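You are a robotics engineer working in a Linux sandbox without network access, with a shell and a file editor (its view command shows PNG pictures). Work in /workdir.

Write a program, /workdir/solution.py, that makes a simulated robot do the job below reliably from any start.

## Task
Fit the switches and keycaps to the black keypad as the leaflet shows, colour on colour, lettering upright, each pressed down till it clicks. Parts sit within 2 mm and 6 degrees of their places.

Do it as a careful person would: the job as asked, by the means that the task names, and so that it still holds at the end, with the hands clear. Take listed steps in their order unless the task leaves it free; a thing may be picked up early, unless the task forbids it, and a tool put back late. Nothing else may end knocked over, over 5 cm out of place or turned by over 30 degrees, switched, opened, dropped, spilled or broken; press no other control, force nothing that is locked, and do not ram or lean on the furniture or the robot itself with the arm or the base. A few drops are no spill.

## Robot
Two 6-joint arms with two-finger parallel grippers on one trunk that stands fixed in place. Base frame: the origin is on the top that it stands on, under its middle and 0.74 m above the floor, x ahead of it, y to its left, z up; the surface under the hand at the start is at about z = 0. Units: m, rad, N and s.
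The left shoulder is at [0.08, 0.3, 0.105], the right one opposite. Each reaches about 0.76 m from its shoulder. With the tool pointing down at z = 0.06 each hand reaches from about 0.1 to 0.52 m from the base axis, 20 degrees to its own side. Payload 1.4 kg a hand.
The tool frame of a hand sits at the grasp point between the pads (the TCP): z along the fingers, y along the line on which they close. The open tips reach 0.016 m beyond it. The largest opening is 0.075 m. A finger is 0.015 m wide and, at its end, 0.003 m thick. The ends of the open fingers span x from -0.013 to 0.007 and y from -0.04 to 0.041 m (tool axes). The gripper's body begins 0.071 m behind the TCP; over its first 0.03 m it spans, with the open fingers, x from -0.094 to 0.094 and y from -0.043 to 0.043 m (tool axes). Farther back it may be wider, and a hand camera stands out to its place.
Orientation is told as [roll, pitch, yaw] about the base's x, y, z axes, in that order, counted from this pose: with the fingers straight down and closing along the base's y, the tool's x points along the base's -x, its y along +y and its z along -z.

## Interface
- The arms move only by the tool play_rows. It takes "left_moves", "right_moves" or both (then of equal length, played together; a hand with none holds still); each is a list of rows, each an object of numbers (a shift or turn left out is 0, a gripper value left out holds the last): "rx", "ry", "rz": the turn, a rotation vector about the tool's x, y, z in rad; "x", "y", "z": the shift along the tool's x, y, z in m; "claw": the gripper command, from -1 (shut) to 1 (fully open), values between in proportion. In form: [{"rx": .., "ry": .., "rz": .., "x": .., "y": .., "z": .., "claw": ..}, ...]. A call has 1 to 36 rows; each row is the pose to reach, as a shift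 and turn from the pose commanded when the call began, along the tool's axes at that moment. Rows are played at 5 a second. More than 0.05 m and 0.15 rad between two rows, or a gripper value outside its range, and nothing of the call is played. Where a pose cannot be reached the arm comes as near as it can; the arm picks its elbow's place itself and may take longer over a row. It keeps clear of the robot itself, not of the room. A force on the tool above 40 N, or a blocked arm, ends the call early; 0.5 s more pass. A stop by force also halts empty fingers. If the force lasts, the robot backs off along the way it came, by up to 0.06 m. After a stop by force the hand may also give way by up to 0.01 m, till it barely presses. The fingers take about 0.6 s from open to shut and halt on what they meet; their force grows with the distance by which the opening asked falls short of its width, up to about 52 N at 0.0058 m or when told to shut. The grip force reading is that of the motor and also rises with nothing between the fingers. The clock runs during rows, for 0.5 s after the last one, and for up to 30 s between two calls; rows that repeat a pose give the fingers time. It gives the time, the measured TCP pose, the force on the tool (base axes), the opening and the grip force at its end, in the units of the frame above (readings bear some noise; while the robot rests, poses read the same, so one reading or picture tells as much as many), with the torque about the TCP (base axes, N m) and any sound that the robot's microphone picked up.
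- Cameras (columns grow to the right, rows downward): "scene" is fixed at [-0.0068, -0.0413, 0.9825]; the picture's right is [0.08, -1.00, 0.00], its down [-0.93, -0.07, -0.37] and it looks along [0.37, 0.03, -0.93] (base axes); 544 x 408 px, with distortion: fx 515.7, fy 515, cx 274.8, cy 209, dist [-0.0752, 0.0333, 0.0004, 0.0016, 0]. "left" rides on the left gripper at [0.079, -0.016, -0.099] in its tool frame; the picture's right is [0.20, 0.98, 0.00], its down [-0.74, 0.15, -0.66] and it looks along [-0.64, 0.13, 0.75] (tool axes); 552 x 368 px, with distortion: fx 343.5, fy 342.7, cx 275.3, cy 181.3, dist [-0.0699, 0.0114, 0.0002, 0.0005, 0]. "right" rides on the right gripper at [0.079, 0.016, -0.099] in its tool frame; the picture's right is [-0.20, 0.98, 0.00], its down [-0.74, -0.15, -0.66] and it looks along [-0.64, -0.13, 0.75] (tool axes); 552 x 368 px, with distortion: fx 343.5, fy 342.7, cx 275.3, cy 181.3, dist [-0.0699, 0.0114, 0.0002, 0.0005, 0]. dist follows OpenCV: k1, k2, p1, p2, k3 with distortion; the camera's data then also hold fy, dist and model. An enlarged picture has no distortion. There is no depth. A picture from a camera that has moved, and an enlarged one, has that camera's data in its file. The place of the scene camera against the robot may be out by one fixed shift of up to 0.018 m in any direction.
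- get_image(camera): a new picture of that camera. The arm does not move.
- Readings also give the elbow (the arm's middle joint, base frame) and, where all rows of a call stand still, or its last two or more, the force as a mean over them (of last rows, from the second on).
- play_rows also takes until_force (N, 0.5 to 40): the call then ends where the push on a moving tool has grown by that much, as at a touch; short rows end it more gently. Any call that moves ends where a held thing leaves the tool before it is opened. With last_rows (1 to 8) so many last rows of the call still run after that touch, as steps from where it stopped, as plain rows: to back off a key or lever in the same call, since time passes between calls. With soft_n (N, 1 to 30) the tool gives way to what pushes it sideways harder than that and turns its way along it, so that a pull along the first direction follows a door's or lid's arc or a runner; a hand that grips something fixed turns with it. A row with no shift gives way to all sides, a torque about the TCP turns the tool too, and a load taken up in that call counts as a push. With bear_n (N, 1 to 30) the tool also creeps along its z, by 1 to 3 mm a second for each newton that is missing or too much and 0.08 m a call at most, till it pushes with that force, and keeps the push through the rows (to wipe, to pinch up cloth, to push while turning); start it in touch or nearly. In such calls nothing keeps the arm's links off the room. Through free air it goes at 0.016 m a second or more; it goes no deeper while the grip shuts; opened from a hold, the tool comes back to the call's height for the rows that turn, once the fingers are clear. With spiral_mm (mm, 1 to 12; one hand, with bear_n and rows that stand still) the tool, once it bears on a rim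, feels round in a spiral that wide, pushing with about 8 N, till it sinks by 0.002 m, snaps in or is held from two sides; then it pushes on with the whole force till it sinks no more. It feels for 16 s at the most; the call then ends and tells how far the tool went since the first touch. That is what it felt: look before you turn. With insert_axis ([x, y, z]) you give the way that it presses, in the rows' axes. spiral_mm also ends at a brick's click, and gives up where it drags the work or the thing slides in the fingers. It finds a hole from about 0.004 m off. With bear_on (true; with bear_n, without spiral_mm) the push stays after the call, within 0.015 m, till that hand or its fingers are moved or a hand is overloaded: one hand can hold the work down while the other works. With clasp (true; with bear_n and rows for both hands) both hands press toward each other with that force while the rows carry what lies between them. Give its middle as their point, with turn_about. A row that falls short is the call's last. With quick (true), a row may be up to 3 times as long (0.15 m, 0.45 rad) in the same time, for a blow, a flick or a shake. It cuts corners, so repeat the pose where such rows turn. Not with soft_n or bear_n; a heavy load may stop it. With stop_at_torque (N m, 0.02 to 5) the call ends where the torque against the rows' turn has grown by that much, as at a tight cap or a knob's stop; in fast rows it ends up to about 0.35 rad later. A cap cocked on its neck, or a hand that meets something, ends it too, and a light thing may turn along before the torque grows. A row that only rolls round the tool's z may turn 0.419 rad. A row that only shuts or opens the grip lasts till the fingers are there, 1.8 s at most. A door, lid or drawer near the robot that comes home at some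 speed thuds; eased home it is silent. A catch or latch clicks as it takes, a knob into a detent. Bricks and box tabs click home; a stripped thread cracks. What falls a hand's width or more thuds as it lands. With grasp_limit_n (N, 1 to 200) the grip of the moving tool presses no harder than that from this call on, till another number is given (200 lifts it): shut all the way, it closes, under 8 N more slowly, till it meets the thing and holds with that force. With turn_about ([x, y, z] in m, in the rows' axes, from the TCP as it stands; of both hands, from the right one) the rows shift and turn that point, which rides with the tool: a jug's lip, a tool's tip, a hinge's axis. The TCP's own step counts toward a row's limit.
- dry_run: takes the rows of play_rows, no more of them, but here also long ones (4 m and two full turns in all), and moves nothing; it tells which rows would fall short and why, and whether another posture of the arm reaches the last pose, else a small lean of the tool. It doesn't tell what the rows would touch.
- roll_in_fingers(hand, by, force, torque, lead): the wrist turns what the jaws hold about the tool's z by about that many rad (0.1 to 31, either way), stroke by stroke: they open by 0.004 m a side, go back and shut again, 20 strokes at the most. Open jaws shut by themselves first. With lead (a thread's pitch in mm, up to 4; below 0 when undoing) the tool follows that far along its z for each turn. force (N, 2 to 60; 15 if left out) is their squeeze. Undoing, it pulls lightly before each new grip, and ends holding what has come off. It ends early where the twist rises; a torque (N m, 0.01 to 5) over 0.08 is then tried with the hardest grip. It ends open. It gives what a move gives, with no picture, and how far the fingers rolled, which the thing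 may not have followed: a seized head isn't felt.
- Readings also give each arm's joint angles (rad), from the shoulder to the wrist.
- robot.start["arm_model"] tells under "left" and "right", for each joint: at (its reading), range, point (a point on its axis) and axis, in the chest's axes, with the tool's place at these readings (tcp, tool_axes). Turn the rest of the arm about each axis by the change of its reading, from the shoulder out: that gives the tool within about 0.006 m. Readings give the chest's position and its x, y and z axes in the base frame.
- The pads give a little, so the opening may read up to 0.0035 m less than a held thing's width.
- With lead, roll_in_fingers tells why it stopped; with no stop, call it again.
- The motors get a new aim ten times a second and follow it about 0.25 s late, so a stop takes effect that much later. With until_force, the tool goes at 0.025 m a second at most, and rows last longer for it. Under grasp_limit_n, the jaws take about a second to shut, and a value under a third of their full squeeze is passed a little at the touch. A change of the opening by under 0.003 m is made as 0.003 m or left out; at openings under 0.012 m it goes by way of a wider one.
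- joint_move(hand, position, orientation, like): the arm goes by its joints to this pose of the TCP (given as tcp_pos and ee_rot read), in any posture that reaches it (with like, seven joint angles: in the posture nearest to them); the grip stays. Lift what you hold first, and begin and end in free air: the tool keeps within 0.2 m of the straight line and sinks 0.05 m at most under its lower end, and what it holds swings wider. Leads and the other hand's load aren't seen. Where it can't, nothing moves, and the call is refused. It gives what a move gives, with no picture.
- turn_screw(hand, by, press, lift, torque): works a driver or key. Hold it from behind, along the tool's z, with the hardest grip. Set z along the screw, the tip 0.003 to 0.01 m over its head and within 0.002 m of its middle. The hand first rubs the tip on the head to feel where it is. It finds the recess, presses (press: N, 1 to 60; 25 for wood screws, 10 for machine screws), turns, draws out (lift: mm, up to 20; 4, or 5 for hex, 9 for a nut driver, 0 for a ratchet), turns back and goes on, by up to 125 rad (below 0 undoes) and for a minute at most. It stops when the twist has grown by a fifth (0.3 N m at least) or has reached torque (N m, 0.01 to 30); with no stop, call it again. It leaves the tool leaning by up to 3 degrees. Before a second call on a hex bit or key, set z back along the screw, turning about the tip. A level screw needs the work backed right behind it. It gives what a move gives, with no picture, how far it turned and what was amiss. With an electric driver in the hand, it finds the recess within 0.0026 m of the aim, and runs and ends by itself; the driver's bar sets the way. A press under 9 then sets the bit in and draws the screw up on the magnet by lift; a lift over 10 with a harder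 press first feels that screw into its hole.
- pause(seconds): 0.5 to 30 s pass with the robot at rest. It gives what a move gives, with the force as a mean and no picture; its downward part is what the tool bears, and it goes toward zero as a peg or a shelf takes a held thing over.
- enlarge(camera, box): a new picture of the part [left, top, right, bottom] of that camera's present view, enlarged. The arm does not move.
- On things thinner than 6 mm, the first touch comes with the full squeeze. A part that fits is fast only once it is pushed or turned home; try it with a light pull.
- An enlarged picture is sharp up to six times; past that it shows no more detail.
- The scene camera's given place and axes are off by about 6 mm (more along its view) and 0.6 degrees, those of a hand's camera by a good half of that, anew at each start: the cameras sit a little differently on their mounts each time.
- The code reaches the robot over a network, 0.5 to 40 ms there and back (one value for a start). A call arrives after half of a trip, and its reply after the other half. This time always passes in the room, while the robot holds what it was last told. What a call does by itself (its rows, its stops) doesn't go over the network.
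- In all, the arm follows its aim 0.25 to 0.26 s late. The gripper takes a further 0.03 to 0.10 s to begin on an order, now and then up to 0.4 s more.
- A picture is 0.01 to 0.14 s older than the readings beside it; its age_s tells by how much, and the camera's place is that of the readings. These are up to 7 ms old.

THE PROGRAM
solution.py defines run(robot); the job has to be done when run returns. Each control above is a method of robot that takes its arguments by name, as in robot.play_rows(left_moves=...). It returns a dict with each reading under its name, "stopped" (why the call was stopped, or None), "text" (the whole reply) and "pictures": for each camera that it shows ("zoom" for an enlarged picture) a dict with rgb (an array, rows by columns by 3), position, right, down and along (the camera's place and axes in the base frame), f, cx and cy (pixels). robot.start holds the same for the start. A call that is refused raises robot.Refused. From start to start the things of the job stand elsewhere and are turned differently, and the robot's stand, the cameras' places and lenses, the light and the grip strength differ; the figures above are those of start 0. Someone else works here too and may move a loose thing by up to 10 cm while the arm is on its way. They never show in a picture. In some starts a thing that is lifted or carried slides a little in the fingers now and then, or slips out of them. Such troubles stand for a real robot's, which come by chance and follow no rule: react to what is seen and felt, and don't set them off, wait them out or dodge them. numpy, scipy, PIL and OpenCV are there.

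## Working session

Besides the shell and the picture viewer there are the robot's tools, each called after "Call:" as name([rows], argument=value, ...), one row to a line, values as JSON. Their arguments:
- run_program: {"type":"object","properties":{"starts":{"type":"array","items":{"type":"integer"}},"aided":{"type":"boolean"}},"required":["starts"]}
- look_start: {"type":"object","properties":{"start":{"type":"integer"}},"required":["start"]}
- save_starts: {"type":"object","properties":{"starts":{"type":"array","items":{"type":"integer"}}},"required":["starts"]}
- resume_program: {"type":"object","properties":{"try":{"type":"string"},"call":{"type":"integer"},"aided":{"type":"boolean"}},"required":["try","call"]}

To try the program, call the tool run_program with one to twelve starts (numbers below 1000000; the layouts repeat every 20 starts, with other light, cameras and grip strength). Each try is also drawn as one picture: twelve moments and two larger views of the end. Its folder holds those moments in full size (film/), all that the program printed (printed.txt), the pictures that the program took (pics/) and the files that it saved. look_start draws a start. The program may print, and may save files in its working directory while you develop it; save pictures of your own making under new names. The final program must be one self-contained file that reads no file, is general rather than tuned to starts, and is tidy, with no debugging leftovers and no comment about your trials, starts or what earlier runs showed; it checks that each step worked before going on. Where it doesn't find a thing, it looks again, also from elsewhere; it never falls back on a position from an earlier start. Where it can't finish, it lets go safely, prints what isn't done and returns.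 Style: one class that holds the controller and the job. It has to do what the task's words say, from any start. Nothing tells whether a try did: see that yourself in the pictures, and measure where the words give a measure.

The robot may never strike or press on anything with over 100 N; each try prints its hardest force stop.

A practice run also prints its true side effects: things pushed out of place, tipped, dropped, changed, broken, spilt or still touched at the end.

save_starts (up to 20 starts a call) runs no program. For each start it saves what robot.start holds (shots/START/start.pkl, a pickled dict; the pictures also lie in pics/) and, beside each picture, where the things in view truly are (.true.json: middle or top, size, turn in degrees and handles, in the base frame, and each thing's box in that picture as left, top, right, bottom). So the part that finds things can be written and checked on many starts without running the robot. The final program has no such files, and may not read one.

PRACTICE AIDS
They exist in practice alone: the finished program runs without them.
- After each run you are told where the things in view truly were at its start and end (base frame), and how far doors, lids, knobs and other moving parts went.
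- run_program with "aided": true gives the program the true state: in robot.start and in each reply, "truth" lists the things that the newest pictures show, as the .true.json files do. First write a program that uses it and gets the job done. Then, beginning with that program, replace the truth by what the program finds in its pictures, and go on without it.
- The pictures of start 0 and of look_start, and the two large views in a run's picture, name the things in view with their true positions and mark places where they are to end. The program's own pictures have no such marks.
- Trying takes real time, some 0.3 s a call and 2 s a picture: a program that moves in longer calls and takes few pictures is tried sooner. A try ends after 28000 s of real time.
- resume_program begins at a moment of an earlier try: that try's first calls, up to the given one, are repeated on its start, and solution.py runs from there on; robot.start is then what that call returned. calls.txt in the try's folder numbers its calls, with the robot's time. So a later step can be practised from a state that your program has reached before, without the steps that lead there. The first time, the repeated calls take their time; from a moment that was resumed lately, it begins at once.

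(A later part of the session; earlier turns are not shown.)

```bash
cd /workdir && ls && sed -n 1,420p core.py
```

```text
b1.py
b2.py
b3.py
bun.py
c1.py
c10.py
c2.py
c3.py
c4.py
c5.py
c6.py
c7.py
c8.py
c9.py
core.py
core_v1.py
core_v2.py
d2.py
dims.py
e1.py
e10.py
e11.py
e12.py
e2.py
e3.py
e4.py
e5.py
e6.py
e7.py
e8.py
ed1.py
ed2.py
edit.py
fing.py
full.py
grid.py
hue.py
kc2.py
kcal.py
kp.py
kviews.pkl
ld.py
lib0.py
mont.py
pics
reach.py
rect.py
runs
shots
solution.py
start0
t1.py
t2.py
t3.py
t4.py
t5.py
t6.py
tail.py
tm.npy
tmpl.py
tr.sh
v
vis0.py
"""Fits the key switches and keycaps to the sampler keypad.

Everything is measured with the hand cameras, by fitting the contours of small solid models to
enlarged pictures. The fingers show where each camera sits, and views of the keypad give the
errors of the joint readings. A part that cannot go to its socket in one grip is put down in a
better pose and gripped anew. It is then lined up over its socket, pressed till it clicks and
checked in a picture.

Lengths are in metres, except in the outlines of shapes, which are in millimetres. The hand
frame has the tool's axes and lies midway between the ends of the fingertips.
"""
from itertools import permutations
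from types import SimpleNamespace as Record

import cv2
import numpy as np
from numpy.linalg import inv, norm
from scipy.ndimage import gaussian_filter1d, map_coordinates, maximum_filter1d
from scipy.optimize import least_squares
from scipy.spatial import ConvexHull
from scipy.spatial.transform import Rotation

MM = 0.001
X, Y, Z = np.eye(3)
DOWN = np.diag([-1.0, 1.0, -1.0, 1.0])


# ---------------------------------------------------------------- poses

def frame(position=(0, 0, 0), turn=(0, 0, 0)):
    """Pose from a position and a rotation vector; both may be stacks."""
    position, turn = np.broadcast_arrays(np.asarray(position, float), np.asarray(turn, float))
    angle = norm(turn, axis=-1)[..., None, None] / np.pi
    skew = np.cross(np.eye(3), turn[..., None, :])
    pose = np.zeros(position.shape[:-1] + (4, 4))
    pose[..., :3, :3] = np.eye(3) + np.sinc(angle) * skew + np.sinc(angle / 2) ** 2 / 2 * skew @ skew
    pose[..., :3, 3], pose[..., 3, 3] = position, 1
    return pose


def turned(axis, degrees):
    return frame(turn=np.multiply.outer(np.radians(degrees), axis))


def raised(pose, height):
    return frame(np.multiply.outer(height, Z)) @ pose


def product(*stacks):
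    """All products of one pose from each stack."""
    result = np.eye(4)[None]
    for stack in stacks:
        result = (result[:, None] @ np.reshape(stack, (1, -1, 4, 4))).reshape(-1, 4, 4)
    return result


def apply(pose, points):
    return np.asarray(points) @ pose[:3, :3].T + pose[:3, 3]


def offset(pose, origin):
    """Shift and turn from origin to pose, as six numbers."""
    turn = pose[..., :3, :3] @ np.swapaxes(origin[..., :3, :3], -1, -2)
    turn = Rotation.from_matrix(turn.reshape(-1, 3, 3)).as_rotvec().reshape(turn.shape[:-1])
    return np.concatenate([pose[..., :3, 3] - origin[..., :3, 3], turn], axis=-1)


def nudged(pose, step):
    return frame(pose[:3, 3] + step[:3], step[3:]) @ frame(-pose[:3, 3]) @ pose


def tilt(pose):
    """Degrees between the pose's z and the vertical."""
    return np.degrees(np.arccos(np.clip(pose[..., 2, 2], -1, 1)))


# ---------------------------------------------------------------- shapes: lists of convex solids

COLOURED, DARK, LIGHT, HIDING = 1, 2, 3, 4


def solid(tone, *rings):
    points = np.vstack(rings) * MM
    hull = ConvexHull(points)
    faces = hull.equations
    edges = [(*np.delete(hull.simplices[f], k), f, g) for f in range(len(faces))
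             for k, g in enumerate(hull.neighbors[f]) if g > f and faces[f, :3] @ faces[g, :3] < 0.99999]
    sharp = [tone == COLOURED and faces[f, :3] @ faces[g, :3] < 0.6 for _, _, f, g in edges]
    return Record(tone=tone, points=points, faces=faces, edges=np.array(edges), sharp=np.array(sharp),
                  planes=np.unique(faces.round(7), axis=0))


def box(tone, xs, ys, zs):
    return solid(tone, [(x, y, z) for x in xs for y in ys for z in zs])


def square(width, z, radius=0.0):
    """Corner points of a level square with rounded corners."""
    arc = np.exp(1j * np.linspace(0, np.pi / 2, 4 if radius else 1))
    points = np.outer(1j ** np.arange(4), (width / 2 - radius) * (1 + 1j) + radius * arc).ravel()
    return np.c_[points.real, points.imag, np.full(len(points), z)]


def circle(radius, z, x=0.0):
    points = x + radius * np.exp(2j * np.pi * np.arange(16) / 16)
    return np.c_[points.real, points.imag, np.full(16, z)]


def strokes(tone, z, *rectangles):
    """Print on a level face, as rectangles (x0, x1, y0, y1)."""
    return [box(tone, r[:2], r[2:], (z, z + 0.02)) for r in rectangles]


def moved(shape, pose, tone=None):
    back = inv(pose)
    return [Record(tone=tone or s.tone, points=apply(pose, s.points), faces=s.faces @ back,
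                   edges=s.edges, sharp=s.sharp, planes=s.planes @ back) for s in shape]


def corners(shape):
    return np.vstack([s.points for s in shape])


def wire(shape, spacing):
    """Points along all edges of a shape."""
    points = np.vstack([np.linspace(a, b, int(norm(b - a) / spacing) + 2)
                        for s in shape for a, b in s.points[s.edges[:, :2]]])
    return points[np.unique(np.round(points / (0.6 * spacing)), axis=0, return_index=True)[1]]


def fingers(opening):
    return [s for side in (1, -1) for s in moved(FINGER, np.diag([1, side, 1, 1]) @ frame(Y * opening / 2))]


# The parts in the leaflet's order, with their hues in degrees.
HUES = {'red': 2, 'yellow': 46, 'green': 134, 'blue': 218, 'orange': 23}

# A switch has its origin under its flange, a cap in the middle of its lower rim.
SWITCH = [solid(DARK, circle(1.2, -8.39), circle(1.83, -7.54), circle(1.83, -5.49)),
          solid(DARK, square(12.06, -5.49), square(13.67, -4.26), square(13.67, 0)),
          solid(COLOURED, square(15.68, 0), square(15.68, 1.1)),
          solid(COLOURED, square(14.1, 1.1, 0.83), square(13.51, 6.31, 0.83)),
          solid(COLOURED, square(5.85, 6.31), square(5.85, 9.39)),
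          box(COLOURED, (-1.96, 1.96), (-0.55, 0.55), (9.39, 13.47)),
          box(COLOURED, (-0.55, 0.55), (-1.96, 1.96), (9.39, 13.47))]
CAP = [solid(COLOURED, square(18.36, 0, 0.86), square(16.75, 8.31), square(15.76, 11.56, 2.05))]
LETTER_Z = 12.29
LETTER = strokes(DARK, LETTER_Z, (-4.38, -3.16, -2.91, 2.9), (-3.16, -0.1, 1.96, 2.9), (-3.16, -0.19, -0.8, 0.15))

# The keypad has its origin in the middle of its plate, with x along the sockets toward the knob.
SOCKETS = np.array([-52.0, -32.0, -12.0, 8.0, 28.0])
STRIPE_Y = -17.02
CASE_HEIGHT = 20.2 * MM
KEYPAD = [box(DARK, (-72, 72), (-32, 32), (-20, 0)), solid(DARK, circle(9, 0, 56), circle(9, 12, 56))]
PRINT = strokes(
    LIGHT, 0,
    *[(x - 6.1, x + 6.3, STRIPE_Y - 1.6, STRIPE_Y + 1.6) for x in SOCKETS],
    *[stroke for x in SOCKETS - 4.41 for stroke in
      ((x, x + 1.42, -26.9, -21.03), (x + 1.42, x + 4.2, -22.07, -21.03), (x + 1.42, x + 4.1, -24.78, -23.73))],
    *[(x - 0.4, x + 0.4, 19.9, 24.25) for x in (-56.3, -53.3, -40.7, -30, -13.5, -10.9, -3.9, -1.1, 15.7, 19.8, 23.2)],
    (-12.5, -9.2, 23.42, 24.25), (20.2, 22.2, 19.9, 20.72), (23.6, 26, 23.45, 24.25), (23.6, 26, 19.9, 20.72))
# The room that the leaflet takes up as it leans back behind the keypad.
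LEAFLET = [box(DARK, (-225, 225), (180 + 0.57 * z, 400), (-26, z - 16)) for z in range(0, 280, 10)]
NEST = [solid(DARK, square(22, 0, 2), square(22, 9, 2))]
# The room that the robot's trunk takes up, in the base frame.
TRUNK = [solid(DARK, circle(65, 0), circle(65, 1000))]

# One finger (y outward from its pad), the rest of the gripper, and the camera in its own frame.
KNUCKLE = [(4.85, 7.73, -27.2), (4.88, 0.64, -24), (-24.9, 0.4, -19.6), (-26, 8, -24)]
ROOT = [(4.89, 15.4, -45.75), (4.44, 1.73, -42.7), (-41.9, 1.8, -40.1), (-39.6, 14.4, -39)]
FINGER = [solid(DARK, [(4.48, 0, -0.37), (-6.27, 0, -0.17), (5.38, 1.97, -0.51), (4.7, 3.1, -0.6),
                       (-4.5, 2.9, -1), (4.76, 0, -12.7)], KNUCKLE),
          solid(DARK, KNUCKLE, ROOT),
          solid(HIDING, ROOT, [(x, y, -66) for x in (-92, 6) for y in (2, 28)])]
BODY = [box(HIDING, (-95, 6), (-43, 43), (-100, -70)), box(HIDING, (-76, -12), (-32, 32), (-210, -100))]
CAMERA = [box(HIDING, (-14, 14), (-14, 14), (-22, 6))]
FINGER_WIRE = np.vstack([wire(FINGER[:1], 3.5 * MM), wire(FINGER[1:], 10 * MM)])
BODY_WIRE = np.vstack([wire(BODY[:1], 25 * MM), corners(BODY[1:])])
TIPS = frame((0.001, 0, 0.016))


def grips(centre):
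    """Hand poses in a part's frame, leaning about the line of closing, and what each costs."""
    depths = np.array([2, 0, -2, -3.5]) * MM
    poses = product(frame(Z * centre), turned(Z, [0, 90, 180, 270]), turned(Y, np.arange(-180, 180, 5)),
                    DOWN, frame(np.outer(depths, Z)))
    return Record(poses=poses, costs=np.resize([0, 0.3, 0.6, 2.5], len(poses)))


# rests: tilts at which a part lies still; perches: tilts at which it may be let go for a new grip,
# each with the rest that it settles in; seat: height of its origin over the plate when home;
# travel: how far it goes in from where it first meets its socket.
KINDS = {
    'switch': Record(shape=SWITCH, grips=grips(0.3 * MM), width=(13.4 * MM, 15.6 * MM), seat=0.0, travel=5.5 * MM,
                     match=0.65, rests=(102, 77, 30, 0, 137, 180), perches={30: 30, 102: 102, 114: 102}),
    'cap': Record(shape=CAP, grips=grips(6 * MM), width=(15.6 * MM, 18.2 * MM), seat=6.8 * MM, travel=6.6 * MM,
                  match=0.8, rests=(0, 96, 180), perches={0: 0, 25: 0, 96: 96, 112: 96})}


# ---------------------------------------------------------------- pictures

def camera_pose(data):
    return frame(data['position'], Rotation.from_matrix(np.c_[data['right'], data['down'], data['along']]).as_rotvec())


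def project(picture, pose, points):
    local = apply(inv(picture.pose) @ pose, points)
    return local[..., :2] / np.maximum(local[..., 2:], MM) * picture.f + picture.centre


def rays(picture, pixels):
    """Lines of sight in the base frame, scaled to unit depth."""
    flat = (np.asarray(pixels) - picture.centre) / picture.f
    return np.concatenate([flat, np.ones_like(flat[..., :1])], axis=-1) @ picture.pose[:3, :3].T


def sample(image, pixels):
    return map_coordinates(image, [pixels[..., 1], pixels[..., 0]], order=1, mode='nearest')


def chroma(picture, colour):
    """How much of the colour each pixel holds; greys give zero."""
    axis = cv2.cvtColor(np.float32([[[HUES[colour], 1, 1]]]), cv2.COLOR_HSV2RGB)[0, 0]
    axis -= axis.mean()
    return picture.rgb @ (axis / norm(axis))


def paint(picture, shape, pose, step=1):
    """The shape's tones as the picture would show them, at every step-th pixel."""
    canvas = np.zeros(picture.value[::step, ::step].shape, np.uint8)
    eye = apply(inv(pose), picture.pose[:3, 3])
    for body in sorted(shape, key=lambda s: -abs(s.points[:, 2].mean() - eye[2])):
        pixels = np.clip(project(picture, pose, body.points) / step, -9999, 9999)
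        cv2.fillConvexPoly(canvas, cv2.convexHull((pixels * 16).astype(np.int32)), body.tone, shift=4)
    return canvas


def colour_mask(picture, colour):
    hue, saturation, value = np.moveaxis(cv2.cvtColor(picture.rgb, cv2.COLOR_RGB2HSV), -1, 0)
    gaps = {name: abs((hue - centre + 180) % 360 - 180) for name, centre in HUES.items()}
    nearest = gaps[colour] <= np.minimum(np.min(list(gaps.values()), axis=0), 28)
    return nearest & (saturation > 0.33) & (saturation * value > 20)


def blobs(picture, mask, height):
    """Patches of the mask that are wholly in view, with their place and size at that height."""
    hidden = np.pad(paint(picture, picture.hand, np.eye(4))[1:-1, 1:-1], 1, constant_values=1)
    hidden = cv2.dilate(hidden, np.ones((5, 5), np.uint8)) > 0
    count, labels, stats, centres = cv2.connectedComponentsWithStats(mask.astype(np.uint8))
    cut = np.bincount(labels[hidden], minlength=count) > 0
    found = []
    for label in np.flatnonzero(stats[1:, 4] >= 10) + 1:
        ray = rays(picture, centres[label])
        depth = (height - picture.pose[2, 3]) / min(ray[2], -0.01)
        found.append(Record(place=picture.pose[:3, 3] + depth * ray, pixel=centres[label], cut=cut[label],
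                            area=stats[label, 4] * (depth / picture.f / MM) ** 2 / norm(ray), mask=labels == label))
    return found


def first_hit(shape, eye, directions):
    """Index of the solid that each line of sight meets first, or -1."""
    nearest, index = np.full(len(directions), np.inf), np.full(len(directions), -1)
    for k, body in enumerate(shape):
        slope = body.planes[:, :3] @ directions.T
        reach = -(body.planes @ np.r_[eye, 1])[:, None] / np.where(slope == 0, 1e-12, slope)
        enter, leave = np.where(slope < 0, reach, 0).max(0), np.where(slope < 0, np.inf, reach).min(0)
        hit = (enter < leave) & (enter < nearest)
        nearest[hit], index[hit] = enter[hit], k
    return index


def contour(picture, shape, pose, hiding):
    """Points on the shape's visible borders, their normals in the picture and the tones either side."""
    eye = apply(inv(pose), picture.pose[:3, 3])
    points, normals, owners = [], [], []
    for k, body in enumerate(shape):
        facing = (body.faces @ np.r_[eye, 1] > 0)[body.edges[:, 2:]]
        ends = body.points[body.edges[(facing.sum(1) == 1) | facing.all(1) & body.sharp, :2]]
        pixels = project(picture, pose, ends)
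        for (a, b), (p, q) in zip(ends, pixels):
            count = min(int(norm(q - p) / 3), 150)
            normal = (q - p)[::-1] * (1, -1) / (norm(q - p) + 1e-9)
            points.append(a + np.outer(np.arange(count) + 0.5, b - a) / max(count, 1))
            normals += [normal * np.sign(normal @ (p - pixels.mean((0, 1))))] * count
            owners += [k] * count
    points, normals = np.vstack(points), np.reshape(normals, (-1, 2))
    pixels = project(picture, pose, points)
    scene = shape + moved(hiding, inv(pose))
    probes = pixels + np.multiply.outer([-0.1, 0.1, -1.2, 2], normals)
    hits = first_hit(scene, eye, rays(picture, probes.reshape(-1, 2)) @ pose[:3, :3]).reshape(4, -1)
    inner, outer, deep, far = np.array([s.tone for s in scene] + [0])[hits]
    keep = (hits[0] == owners) & (inner == deep) & (outer == far) & (inner != HIDING)
    keep &= (inner == COLOURED) | (outer != HIDING) & (outer != inner)
    keep &= ((pixels > 4) & (pixels < np.array(picture.value.shape[::-1]) - 5)).all(1)
    return points[keep], normals[keep], inner[keep], outer[keep]


def fit(picture, shape, pose, colour=None, search=0.0, hiding=None, firmness=15.0):
    """Moves the shape till its borders lie on the picture's edges.

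    It is first shifted across the view by up to `search`. `firmness` holds its turn near the given
    one. The score is the share of its borders that ends up on an edge.
    """
    hiding = picture.hand if hiding is None else hiding
    images = picture.value, chroma(picture, colour) if colour else picture.value
    camera, start = picture.pose, pose
    scale = picture.f / apply(inv(camera), pose[:3, 3])[2]
    for radius in [0] * (search > 0) + [r for r in (18, 12, 8) if r < 1.6 * MM * scale] + [5, 3, 2, 2]:
        points, normals, inner, outer = contour(picture, shape, pose, hiding)
        if len(points) < 25:
            return Record(pose=start, score=0.0, evidence=0.0)
        tinted, crease = (inner == COLOURED) != (outer == COLOURED), inner == outer
        sign = np.where((inner == COLOURED) | (inner == LIGHT), 1, -1)
        pixels = project(picture, pose, points)

        def brightness(at):
            return sign * np.where(tinted, sample(images[1], at), sample(images[0], at))

        if radius == 0:
            grid = np.linspace(-1, 1, 31) * search * scale
            shifts = np.stack(np.meshgrid(grid, grid), -1).reshape(-1, 1, 2)
            probe = normals * max(1.5, grid[1] - grid[0])
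            contrast = np.tanh((brightness(pixels + shifts - probe) - brightness(pixels + shifts + probe)) / 25)
            shift = shifts[np.where(crease, abs(contrast), contrast).mean(1).argmax(), 0] / scale
            pose = frame(camera[:3, :2] @ shift) @ pose
            continue
        steps = np.arange(-radius - 3, radius + 3.1, 0.5)
        line = pixels + np.multiply.outer(steps, normals)
        profile = sum(brightness(line + k * normals[:, ::-1] * (1, -1)) for k in (-1, 0, 1)) / 3
        slope = -2 * gaussian_filter1d(profile, 1.6, axis=0, order=1)
        slope = np.where(crease, abs(slope), slope)
        peak = (slope * np.exp(-0.5 * (steps[:, None] / (radius + 0.5)) ** 2))[5:-5].argmax(0) + 5
        before, top, after = (slope[peak + k, np.arange(len(peak))] for k in (-1, 0, 1))
        fine = np.clip((before - after) / np.minimum(before - 2 * top + after, -1e-6), -2, 2) / 4
        edges = pixels + (steps[peak] + fine)[:, None] * normals
        for _ in range(4):
            local = apply(inv(camera) @ pose, points)
            miss = ((edges - project(picture, pose, points)) * normals).sum(1)
            weight = (top > 2) / (1 + (miss / max(0.5, radius / 4)) ** 2) / radius
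            pull = np.c_[normals, -(normals * local[:, :2]).sum(1) / local[:, 2]] * picture.f / local[:, 2:]
            pull = pull @ camera[:3, :3].T
            rows = np.c_[pull, np.cross(points @ pose[:3, :3].T, pull)]
            prior = np.repeat([100.0, firmness], 3) ** 2
            pose = nudged(pose, np.linalg.solve(rows.T * weight @ rows + np.diag(prior),
                                                rows.T * weight @ miss + prior * offset(start, pose)))
    matched = (top > 2) & (abs(miss) < 1.2)
    return Record(pose=pose, score=matched.mean(), evidence=np.sum(matched - 0.4))


def likeness(picture, shape, pose, seen, step=4):
    """Overlap between the painted shape and the tones seen."""
    drawn = paint(picture, shape, pose, step)
    return np.sum((drawn == seen) & (drawn > 0)) / max(np.sum((drawn > 0) | (seen == COLOURED)), 1)


def recognise(picture, blob, kind, colour):
    """Pose of a part of that kind that best explains the coloured blob."""
    shape = KINDS[kind].shape
    seen = np.where(picture.value < 0.45 * np.median(picture.value), DARK, 0).astype(np.uint8)
    outlines = cv2.findContours(blob.mask.astype(np.uint8), cv2.RETR_EXTERNAL, cv2.CHAIN_APPROX_NONE)[0]
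    seen = cv2.drawContours(seen, outlines, -1, COLOURED, cv2.FILLED)[::4, ::4]
    patch, eye = np.argwhere(seen == COLOURED)[:, ::-1] * 4, picture.pose[:3, 3]
    guesses = []
    for rest in KINDS[kind].rests:
        for pose in frame(blob.place) @ turned(Z, np.arange(0, 360 if rest % 180 else 90, 12)) @ turned(Y, rest):
            for _ in range(2):
                drawn = np.argwhere(paint(picture, shape, pose, 4) == COLOURED)[:, ::-1] * 4
                if min(len(drawn), len(patch)) > 3:
                    origin, growth = project(picture, pose, np.zeros(3)), np.sqrt(len(patch) / len(drawn))
                    ray = rays(picture, patch.mean(0) + (origin - drawn.mean(0)) * growth)
                    pose[:3, 3] = eye + ray / norm(ray) * norm(pose[:3, 3] - eye) / growth
            guesses.append((likeness(picture, shape, pose, seen), pose))
    results = [fit(picture, shape, pose, colour) for _, pose in sorted(guesses, key=lambda g: -g[0])[:4]]
    for result in results:
        overlap = likeness(picture, shape, result.pose, seen)
        result.kind, result.score, result.evidence = kind, result.score * overlap, result.evidence * overlap
    return max(results, key=lambda result: result.evidence)


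def read_letter(picture, pose, colour):
    """The cap's pose turned so that its lettering is upright, or None if no F is to be seen."""
    across, up = np.meshgrid(np.arange(-5, 0.5, 0.25), np.arange(-4, 3.5, 0.25))
    points = np.c_[across.ravel(), up.ravel(), np.full(up.size, LETTER_Z + 0.01)] * MM
    ink = np.any([(points @ s.planes[:, :3].T + s.planes[:, 3] < 0).all(1) for s in LETTER], axis=0)
    shifts = np.array([(x, y, 0) for x in range(-3, 4) for y in range(-3, 4)])[:, None] * 0.3 * MM
    poses, image = pose @ turned(Z, [0, 90, 180, 270]), -chroma(picture, colour)
    matches = [np.corrcoef(ink, sample(image, project(picture, p, points + shifts)) + 1e-6 * ink)[0, 1:].max()
               for p in poses]
    second, best = np.sort(matches)[-2:]
    return poses[np.argmax(matches)] if best > 0.6 and best > second + 0.15 else None


def find_keypad(picture, height):
    """Pose of the keypad and the colours of its sockets, from the row of five stripes."""
    marks = [(colour, blob.place) for colour in HUES
             for blob in blobs(picture, colour_mask(picture, colour), height) if 6 < blob.area < 70]
    places, best = np.array([place for _, place in marks]), Record(score=0.0)
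    span = (SOCKETS[-1] - SOCKETS[0]) * MM
    for first, last in permutations(places, 2):
        stretch = norm(last - first) / span
        gaps = norm(np.linspace(first, last, 5)[:, None] - places, axis=2)
        colours = [marks[k][0] for k in gaps.argmin(1)]
        if abs(stretch - 1) > 0.2 or gaps.min(1).max() > 3.5 * MM or len(set(colours)) < 5:
            continue
        eye, heading = picture.pose[:3, 3], np.arctan2(*(last - first)[1::-1])
        row = frame(eye + ((first + last) / 2 - eye) / stretch, heading * Z)
        for pose in row @ turned(X, [-5, 0, 5]) @ frame(np.array([-SOCKETS[2], -STRIPE_Y, 0]) * MM):
            result = fit(picture, PRINT, fit(picture, PRINT[:5], pose, firmness=60).pose)
            if result.score > best.score:
                best, result.colours = result, colours
    return best


# ---------------------------------------------------------------- kinematics

JOINTS = [0, 1, 3, 4, 5, 6]                        # the third of the seven readings is fixed
STIFFNESS = np.array([100, 110, 95, 10, 10, 10])   # N m / rad
BACKLASH = np.array([3.3, 1.3, 0.7, 1.8, 2.4, 2.2]) * 0.001
RUN_UP = np.array([7, 10, 10, 13, 13, 13]) * 0.001   # the least move that surely gets a joint sliding
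```

```bash
cd /workdir && sed -n 420,830p core.py
```

```text
def forward(arm, joints):
    """Tool pose at these joint readings; they may be a stack."""
    turns = (joints - arm.home)[..., None] * arm.axes
    links = frame(arm.points, turns) @ frame(-arm.points)
    pose = arm.tool
    for k in range(5, -1, -1):
        pose = links[..., k, :, :] @ pose
    return pose


def inverse(arm, tool):
    """Joint readings for a stack of tool poses, with the elbow up; NaN where out of reach."""
    base, normal, bend, roll = arm.points[0], arm.axes[1], arm.axes[4], arm.axes[5]
    ahead = np.cross(normal, Z)
    plane = ahead - 1j * Z
    wrist = arm.points[4] + bend * (bend @ (arm.points[5] - arm.points[4]))
    shoulder, elbow, forearm, centre = (np.vstack([arm.points[1:4], wrist]) - base) @ plane
    motion = tool @ inv(arm.tool)
    target = (motion @ np.r_[wrist, 1])[..., :3] - base
    swing = np.arctan2(target @ normal, target @ ahead)
    unswing = frame(turn=-np.multiply.outer(swing, Z))[..., :3, :3]
    rest, target = unswing @ motion[..., :3, :3], (unswing @ target[..., None])[..., 0]
    pitch = np.angle((np.cross(normal, rest @ roll) @ plane) / (np.cross(normal, roll) @ plane))
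    span = target @ plane - (centre - forearm) * np.exp(1j * pitch) - shoulder
    upper, lower = elbow - shoulder, forearm - elbow
    cosine = (abs(span) ** 2 - abs(upper) ** 2 - abs(lower) ** 2) / (2 * abs(upper * lower))
    fold = np.arccos(np.clip(cosine, -1, 1)) - np.angle(lower / upper)
    lift = np.angle(span / (upper + lower * np.exp(1j * fold)))
    rest = frame(turn=-np.multiply.outer(pitch, normal))[..., :3, :3] @ rest
    wag = np.arctan2(rest @ roll @ np.cross(bend, roll), rest @ roll @ roll)
    spin = np.arctan2(bend @ rest @ np.cross(bend, roll), bend @ rest @ bend)
    joints = arm.home + np.stack([swing * arm.axes[0, 2], lift, fold, pitch - lift - fold, wag, spin], axis=-1)
    return np.where(abs(cosine)[..., None] < 1, joints, np.nan)


def leeway(arm, joints):
    """Angle to the nearest joint limit; negative where there is no posture."""
    room = np.minimum(joints - arm.limits[:, 0], arm.limits[:, 1] - joints).min(-1)
    return np.nan_to_num(room, nan=-1.0)


# ---------------------------------------------------------------- the job

SQUEEZE = 28.0          # N
HOVER = 24 * MM         # from where a grip or a place is approached
PLAY = 4 * MM           # between an open finger and the part
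REGRIP = 4.0            # the cost of one more grip, against those of awkward ones
AREA = np.array([(0.02, -0.72), (0.64, 0.48)])   # corners of the area that the hands keep to


class KeypadJob:
    """Controls the two arms and does the job."""

    def __init__(self, robot):
        self.robot = robot
        self.readings, self.tools = {}, {}
        self.take_readings(robot.start)
        self.arms = [self.describe_arm(side) for side in ('right', 'left')]
        self.parts = [Record(kind=kind, colour=colour, name=f'{colour} {kind}', pose=None, seen=None,
                             misses=0, lettered=False, clicked=False, seated=False)
                      for kind in KINDS for colour in HUES]
        self.keypad, self.sockets = None, {}
        self.site, self.board = None, 0.006      # where the keypad first stood, and the board's height
        self.nests, self.views = [], []
        self.unsettled = True

    # ------------------------------------------------------------ the arms

    def describe_arm(self, side):
        start = self.robot.start
        model, chest, lens = start['arm_model'][side], np.array(start['chest position']), start['pictures'][side]
        axes = np.array(model['axis'])[JOINTS]
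        tool = frame(chest + model['tcp'], Rotation.from_matrix(np.transpose(model['tool_axes'])).as_rotvec())
        mount = inv(self.tools[side]) @ camera_pose(lens)
        arm = Record(side=side, home=np.array(model['at'])[JOINTS], limits=np.array(model['range'])[JOINTS],
                     points=chest + np.array(model['point'])[JOINTS], axes=axes / norm(axes, axis=1)[:, None],
                     tool=tool, lens=lens, mount=mount, camera=inv(TIPS) @ mount,
                     base=np.eye(4), offsets=np.zeros(6), tips=TIPS,
                     sag=np.array([0, -0.002, 0, 0, 0, 0]), slack=np.array([7, 20, 17, 13, 11, 11]) * 0.001,
                     command=None, way=np.zeros(6), part=None, held=None, sure=False)
        arm.park = self.posture(arm, frame((0.24, 1.15 * arm.points[0, 1], 0.14)) @ DOWN)
        return arm

    def call(self, control, **arguments):
        reply = getattr(self.robot, control)(**arguments)
        self.take_readings(reply)
        return reply

    def take_readings(self, reply):
        self.readings.update(reply)
        for side in ('right', 'left'):
            if side + '_tcp_pos' in reply:
                turn = Rotation.from_euler('xyz', reply[side + '_ee_rot']).as_rotvec()
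                self.tools[side] = frame(reply[side + '_tcp_pos'], turn) @ DOWN

    def joints(self, arm):
        return inverse(arm, self.tools[arm.side]) - arm.way * BACKLASH

    def opening(self, arm):
        return self.readings[arm.side + '_opening']

    def hand(self, arm, joints=None):
        """Where the hand truly is at these joint readings, or now."""
        return arm.base @ forward(arm, (self.joints(arm) if joints is None else joints) + arm.offsets) @ arm.tips

    def posture(self, arm, hand):
        return inverse(arm, inv(arm.base) @ hand @ inv(arm.tips)) - arm.offsets

    def jacobian(self, arm, joints):
        return offset(self.hand(arm, joints + 1e-4 * np.eye(6)), self.hand(arm, joints)).T / 1e-4

    def hold_still(self, arm):
        """Commands the arm to where it is, so that its command is known."""
        arm.command = self.joints(arm) + arm.sag
        tool = forward(arm, arm.command)
        self.call('joint_move', hand=arm.side, position=tool[:3, 3].tolist(),
                  orientation=Rotation.from_matrix((tool @ DOWN)[:3, :3]).as_euler('xyz').tolist(),
                  like=self.readings[arm.side + '_joint angles'])

    def play(self, arm, commands):
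        """Sends joint commands as rows and returns the replies' text."""
        commands = np.vstack([arm.command, np.clip(commands, *(arm.limits + (0.005, -0.005)).T)])
        tools = forward(arm, commands)
        steps = offset(tools[1:], tools[:-1])
        counts = np.maximum(norm(steps[:, :3], axis=1) / 0.042, norm(steps[:, 3:], axis=1) / 0.135).astype(int) + 1
        commands = np.vstack([np.linspace(a, b, n + 1)[1:] for a, b, n in zip(commands, commands[1:], counts)])
        text = ''
        for chunk in np.split(commands, range(36, len(commands), 36)):
            rows = offset(inv(forward(arm, arm.command)) @ forward(arm, chunk), np.eye(4))
            moves = [dict(zip(('x', 'y', 'z', 'rx', 'ry', 'rz'), row)) for row in rows.tolist()]
            reply = self.call('play_rows', **{arm.side + '_moves': moves})
            arm.command, text = chunk[-1], text + reply['text']
            if reply['stopped']:
                arm.command = self.joints(arm)
                raise RuntimeError(f'the {arm.side} arm was stopped: {reply["stopped"]}')
        return text

    def follow(self, arm, path):
        """Follows a joint path, each joint commanded ahead by what friction holds it back, and eases off."""
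        path, commands = np.vstack([self.joints(arm), path]), []
        for step, joints in zip(np.diff(path, axis=0), path[1:]):
            moving = abs(step) > 1e-4
            arm.way = np.where(moving, np.sign(step), arm.way)
            commands.append(joints + arm.sag + arm.way * arm.slack * np.where(moving, 1, 0.5))
        rest = path[-1] + arm.sag + 0.5 * arm.way * arm.slack
        self.play(arm, [commands[0] + path[0] - path[1]] + commands + 4 * commands[-1:] + [rest])
        ran = moving & ((path[-1] - path[-6:][0]) * arm.way > 0.8 * RUN_UP)
        miss = ran * np.clip(path[-1] - self.joints(arm), -0.005, 0.005)
        arm.sag, arm.slack = arm.sag + 0.2 * miss, arm.slack + 0.2 * miss * arm.way

    def glide(self, arm, *hands, step=4 * MM):
        """Moves the hand along straight lines through these poses."""
        poses = [self.hand(arm)]
        for hand in hands:
            start, change = poses[-1], offset(hand, poses[-1])
            count = int(max(norm(change[:3]) / step, norm(change[3:]) / 0.05)) + 2
            poses += [nudged(start, change * k / count) for k in range(1, count + 1)]
        path = self.posture(arm, np.array(poses[1:]))
        if leeway(arm, path).min() < -0.03:
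            raise RuntimeError(f'the {arm.side} arm is at the end of its reach')
        self.follow(arm, path)

    def align(self, arm, hand, tolerance, tries=5):
        """Corrects the hand's pose till the readings agree with it.

        A joint that sticks cannot make a small step. So few joints are used, and each backs off
        upward and takes a new run at its aim.
        """
        scale = np.r_[tolerance, tolerance, 0.9 * MM, np.full(3, 0.014)]
        choices = np.array(list(np.ndindex(*[2] * 6))[1:])
        for _ in range(tries):
            joints, error = self.joints(arm), offset(hand, self.hand(arm)) / scale
            if max(norm(error[:2]), abs(error[2]), norm(error[3:]) / 2) < 1:
                break
            effect = self.jacobian(arm, joints) / scale[:, None]
            steps = np.linalg.pinv(effect * choices[:, None]) @ error
            costs = norm(error - steps @ effect.T, axis=1) ** 2 + choices @ (0.002 * norm(effect, axis=0)) ** 2
            aim = joints + steps[costs.argmin()]
            back = aim + choices[costs.argmin()] * np.where(effect[2] < 0, -RUN_UP, RUN_UP)
            self.follow(arm, np.vstack([np.linspace([joints], back, 3)[1:, 0], back, np.linspace(back, aim, 5)]))

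    def set_opening(self, arm, opening):
        claw = float(np.clip(opening / 0.0375 - 1, -1, 1))
        self.call('play_rows', **{arm.side + '_moves': [{'claw': claw}]}, grasp_limit_n=SQUEEZE)

    # ------------------------------------------------------------ keeping clear of things

    def hand_points(self, arm, opening):
        finger = FINGER_WIRE + Y * opening / 2
        return np.vstack([finger, finger * (1, -1, 1), BODY_WIRE, apply(arm.camera, corners(CAMERA))])

    def height_map(self, arm, margin, without=()):
        """Height of what is in the arm's way, in cells of 1 mm, each thing widened by the margin."""
        solids = TRUNK + [body for pose in self.nests for body in moved(NEST, pose)]
        if self.keypad is not None:
            solids += moved(KEYPAD, self.keypad) + moved(LEAFLET, self.site)
        things = [body.points for body in solids]
        things += [apply(part.pose, corners(KINDS[part.kind].shape)) for part in self.parts
                   if part.pose is not None and part.name not in without]
        things += [apply(self.hand(other, other.park), self.hand_points(other, 0.11))
                   for other in self.arms if other is not arm]
        heights = np.full(np.round((AREA[1] - AREA[0]) / MM).astype(int), self.board, np.float32)
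        for points in sorted(things, key=lambda points: points[:, 2].max()):
            outline = cv2.convexHull(np.round((points[:, :2] - AREA[0]) / MM).astype(np.int32)[:, ::-1].copy())
            cv2.fillConvexPoly(heights, outline, float(points[:, 2].max()))
            cv2.polylines(heights, [outline], True, float(points[:, 2].max()), round(2 * margin / MM))
        heights[[0, -1]] = heights[:, [0, -1]] = 1.0
        return heights

    @staticmethod
    def clearance(heights, poses, points):
        """Least height of the points over the map at each pose; those far from the fingertips count lower."""
        cells = np.float32((frame(np.r_[MM / 2 - AREA[0], 0]) @ poses)[..., :3, :] / MM)
        x, y, z = np.moveaxis(cells @ np.float32(np.c_[points, np.ones(len(points))].T), -2, 0)
        below = heights[x.astype(np.int32).clip(0, len(heights) - 1), y.astype(np.int32).clip(0, len(heights.T) - 1)]
        return (z * MM - below - np.float32(0.03 * norm(points, axis=1))).min(-1)

    def travel(self, arm, goal):
        """Goes to a posture by the joints, lifted from the shoulder no more than things on the way need."""
        for other in self.arms:
            if other is not arm and abs(self.joints(other) - other.park).max() > 0.1:
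                self.move_over(other, other.park)
        self.move_over(arm, goal)

    def move_over(self, arm, goal):
        start, heights = self.joints(arm), np.maximum(self.height_map(arm, 12 * MM), self.board + 10 * MM)
        points = self.hand_points(arm, self.opening(arm))
        if arm.part:
            points = np.vstack([points, apply(arm.held, corners(KINDS[arm.part.kind].shape))])
        lifts = np.outer(np.arange(0, 0.7, 0.02), -np.eye(6)[1])
        for stops in ((start, goal), (start, arm.park, goal)):
            path = np.vstack([np.linspace(a, b, int(abs(b - a).max() / 0.03) + 2) for a, b in zip(stops, stops[1:])])
            clear = self.clearance(heights, self.hand(arm, path[:, None] + lifts), points) > 9 * MM
            if clear.any(1)[5:-5].all():
                break
        else:
            raise RuntimeError(f'the {arm.side} arm finds no free way')
        lift = gaussian_filter1d(maximum_filter1d(clear.argmax(1) * 1.0, 9), 2)[:, None] * lifts[1]
        path = np.vstack([start, path + lift, goal])
        hands = self.hand(arm, path)
        steps = offset(hands[1:], hands[:-1])
        length = np.r_[0, np.cumsum(np.maximum(norm(steps[:, :3], axis=1) / 0.03, norm(steps[:, 3:], axis=1) / 0.11))]
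        share = np.linspace(0, 1, int(1.3 * length[-1]) + 4)[1:]
        marks = length[-1] * (share - 0.6 * np.sin(2 * np.pi * share) / (2 * np.pi))
        self.follow(arm, np.transpose([np.interp(marks, length, column) for column in path.T]))

    # ------------------------------------------------------------ looking

    def picture(self, arm, point=None, width=None):
        """An undistorted, white-balanced picture: the whole view, or that width around a point."""
        size = np.array(arm.lens['rgb'].shape[1::-1])
        corner, window = np.zeros(2), size
        if point is not None:
            x, y, depth = apply(inv(self.hand(arm) @ arm.camera), point)
            focal = arm.lens['f'] / max(depth, 0.05)
            window = size * np.clip(focal * width / size[0], 1 / 6, 1)
            corner = np.clip((arm.lens['cx'] + focal * x, arm.lens['cy'] + focal * y) - window / 2, 0, size - window)
        area = np.r_[corner, corner + window].astype(int).tolist()
        zoom = self.call('enlarge', camera=arm.side, box=area)['pictures']['zoom']
        self.tools[arm.side] = camera_pose(zoom) @ inv(arm.mount)
        hand, rgb = self.hand(arm), np.float32(zoom['rgb'])
        grey = rgb.mean(2)
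        plain = (np.ptp(rgb, axis=2) < 0.25 * rgb.max(2)) & (grey > 30) & (grey < 240)
        if plain.any():
            rgb /= np.median(rgb[plain] / grey[plain, None], axis=0)
        return Record(rgb=rgb, value=rgb.max(2), f=zoom['f'], centre=np.array([zoom['cx'], zoom['cy']]),
                      pose=hand @ arm.camera, hand=moved(fingers(self.opening(arm)) + BODY, hand, HIDING))

    def viewpoints(self, arm, point, distance):
        """Postures that show the point above the fingertips, and the hand's poses there."""
        hands = product(turned(Z, np.arange(-180, 180, 15)), turned(Y, [-30, -15, 0, 15, 30]), DOWN)
        sight = np.array([0, -0.26, 0.965]) * distance
        hands[:, :3, 3] = point - (hands @ arm.camera @ np.r_[sight, 1])[:, :3]
        joints = self.posture(arm, hands)
        room = self.clearance(self.height_map(arm, 25 * MM), hands, self.hand_points(arm, 0.075))
        good = (leeway(arm, joints) > 0.1) & (room > 0.035) & (hands[:, 0, 3] > 0.17)
        return joints[good], hands[good]

    def look_at(self, arm, point, distance, yaw=0):
        """Brings the point into view, with the hand turned about that way; tells whether it can."""
        joints, hands = self.viewpoints(arm, point, distance)
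        if len(joints):
            self.travel(arm, joints[norm(offset(hands, turned(Z, yaw) @ DOWN)[:, 3:], axis=1).argmin()])
        return len(joints) > 0

    def nearer_arm(self, point):
        return min(self.arms, key=lambda arm: norm(arm.points[0] - point))

    def holder(self, part):
        return next((arm for arm in self.arms if arm.part is part), None)

    def find_camera(self, arm):
        """Finds where the camera sits on the hand from how it sees the fingers."""
        self.set_opening(arm, 0.045)
        results = []
        for yaw in (0, -25, 25):
            self.move_over(arm, self.posture(arm, self.hand(arm, arm.park) @ turned(Z, yaw)))
            picture = self.picture(arm, apply(self.hand(arm), Z * -0.012), 0.085)
            result = fit(picture, fingers(self.opening(arm)), self.hand(arm), search=0.009, hiding=[], firmness=500)
            results.append((result.score, inv(result.pose) @ picture.pose))
            if result.score > 0.6:
                break
        arm.camera = max(results, key=lambda result: result[0])[1]
        self.set_opening(arm, 0.005)

    def add_view(self, arm, picture, result):
        """Adds a view of the keypad to those that calibrate the arms."""
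        self.views.append((arm, self.joints(arm), arm.camera @ inv(picture.pose) @ result.pose))
        self.sockets = dict(zip(result.colours, SOCKETS * MM))
        self.calibrate(result.pose)

    def calibrate(self, keypad):
        """Chooses each arm's joint offsets, stand and hand pose, and a level keypad, to agree with all views."""
        spread = np.r_[np.full(6, 0.03), np.repeat([0.0015, 0.008], 3), np.repeat([0.0015, 0.012], 3)]

        def misfit(values):
            self.keypad = frame(values[:3], values[3] * Z)
            errors = [(values[2] - 0.026) / 0.003]
            for arm, own in zip(self.arms, values[4:].reshape(2, -1)):
                arm.offsets, arm.tips = own[:6], TIPS @ frame(own[6:9], own[9:12])
                arm.base = frame(arm.points[0] + own[12:15], own[15:]) @ frame(-arm.points[0])
                errors.append(own / spread)
                views = [view[1:] for view in self.views if view[0] is arm]
                if views:
                    joints, seen = map(np.array, zip(*views))
                    errors.append(offset(self.hand(arm, joints) @ seen, self.keypad) / np.repeat([0.0006, 0.005], 3))
            return np.concatenate([np.ravel(error) for error in errors])

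        guess = np.r_[keypad[:3, 3], np.arctan2(keypad[1, 0], keypad[0, 0]), np.zeros(2 * len(spread))]
        rough = least_squares(misfit, guess, x_scale=0.01, max_nfev=6).x
        misfit(least_squares(misfit, rough, x_scale=0.01, loss='soft_l1', f_scale=2, max_nfev=8).x)
        self.site, self.board = self.keypad, self.keypad[2, 3] - CASE_HEIGHT

    def search_keypad(self, places):
        """Looks for the keypad at these places; returns the arm that saw it, the picture and the find."""
        for yaw in (0, 40, -40):
            for point in places:
                arm = self.nearer_arm(point)
                if self.look_at(arm, point, 0.27, yaw):
                    picture = self.picture(arm, point, 0.28)
                    result = find_keypad(picture, self.board + CASE_HEIGHT)
                    if result.score > 0.5:
                        return arm, picture, result
        raise RuntimeError('the keypad was not found')

    def follow_keypad(self):
        """Finds the keypad anew, with the parts that are fast in it."""
        shifts = [(0, 0, 0), (0.08, 0, 0), (-0.08, 0, 0), (0, -0.07, 0), (0, 0.07, 0)]
        pose = self.search_keypad(apply(self.keypad, shifts))[2].pose
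        pose = frame((*pose[:2, 3], self.site[2, 3]), np.arctan2(pose[1, 0], pose[0, 0]) * Z)
        for part in self.parts:
            if part.seated:
                part.pose = part.seen = pose @ inv(self.keypad) @ part.pose
        self.keypad = pose

    def calibrate_arm(self, arm):
        """Looks at the keypad from postures that differ as much as they can."""
        point = apply(self.keypad, X * SOCKETS[2] * MM)
        choices = np.empty((0, 6))
        for distance in (0.19, 0.24, 0.3, 0.36, 0.42):
            if len(choices) < 30:
                choices = np.vstack([choices, self.viewpoints(arm, point, distance)[0]])
        self.set_opening(arm, 0.075)
        chosen = [self.joints(arm)]
        for _ in range(8):
            gaps = norm((choices[:, None] - chosen) * (2, 2, 2, 1.5, 1.5, 1), axis=2).min(1)
            chosen.append(choices[gaps.argmax()])
        for joints in sorted(chosen[1:], key=lambda joints: joints[5]):
            self.travel(arm, joints)
            point = apply(self.keypad, X * SOCKETS[2] * MM)
            for width in (0.15, 0.24):
                picture = self.picture(arm, point, width)
                result = find_keypad(picture, self.board + CASE_HEIGHT)
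                if result.score > 0.5:
                    self.add_view(arm, picture, result)
                    break

    def on_board(self, place):
        x, y, _ = apply(inv(self.site), place)
        return abs(x) < 0.5 and -0.2 < y < 0.18

    def on_keypad(self, place, margin=0.0):
        return (abs(apply(inv(self.keypad), place)[:2]) < np.array([0.072, 0.032]) + margin).all()

    def surroundings(self, picture, part, place):
        """The hand and the seated parts near the place; those of the part's colour keep their tones."""
        return picture.hand + [
            body for other in self.parts if other.seated and norm(other.pose[:3, 3] - place) < 0.03
            for body in moved(KINDS[other.kind].shape, other.pose, None if other.colour == part.colour else HIDING)]

    def note(self, part, picture, pose):
        """Reads the lettering of a cap and records the part's pose, as seen and as resting on the board."""
        lettered = read_letter(picture, pose, part.colour) if part.kind == 'cap' and tilt(pose) < 45 else None
        part.lettered = lettered is not None
        if part.lettered:
            hiding = self.surroundings(picture, part, pose[:3, 3])
            part.seen = fit(picture, CAP + LETTER, lettered, part.colour, hiding=hiding).pose
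        else:
            part.seen = min(pose @ turned(Z, [0, 90, 180, 270]), key=lambda pose: pose[2, 0])
        gap = apply(part.seen, corners(KINDS[part.kind].shape))[:, 2].min() - self.board
        part.pose = raised(part.seen, -gap * (gap < 4 * MM))

    def examine(self, picture, colour, place):
        """Finds out from a close picture which loose part the coloured thing at that place is."""
        near = [blob for blob in blobs(picture, colour_mask(picture, colour), place[2])
                if blob.area > 30 and norm(np.cross(blob.place - place, rays(picture, blob.pixel))) < 0.018]
        if near:
            blob = max(near, key=lambda blob: blob.area)
            result = max((recognise(picture, blob, kind, colour) for kind in KINDS), key=lambda r: r.evidence)
```

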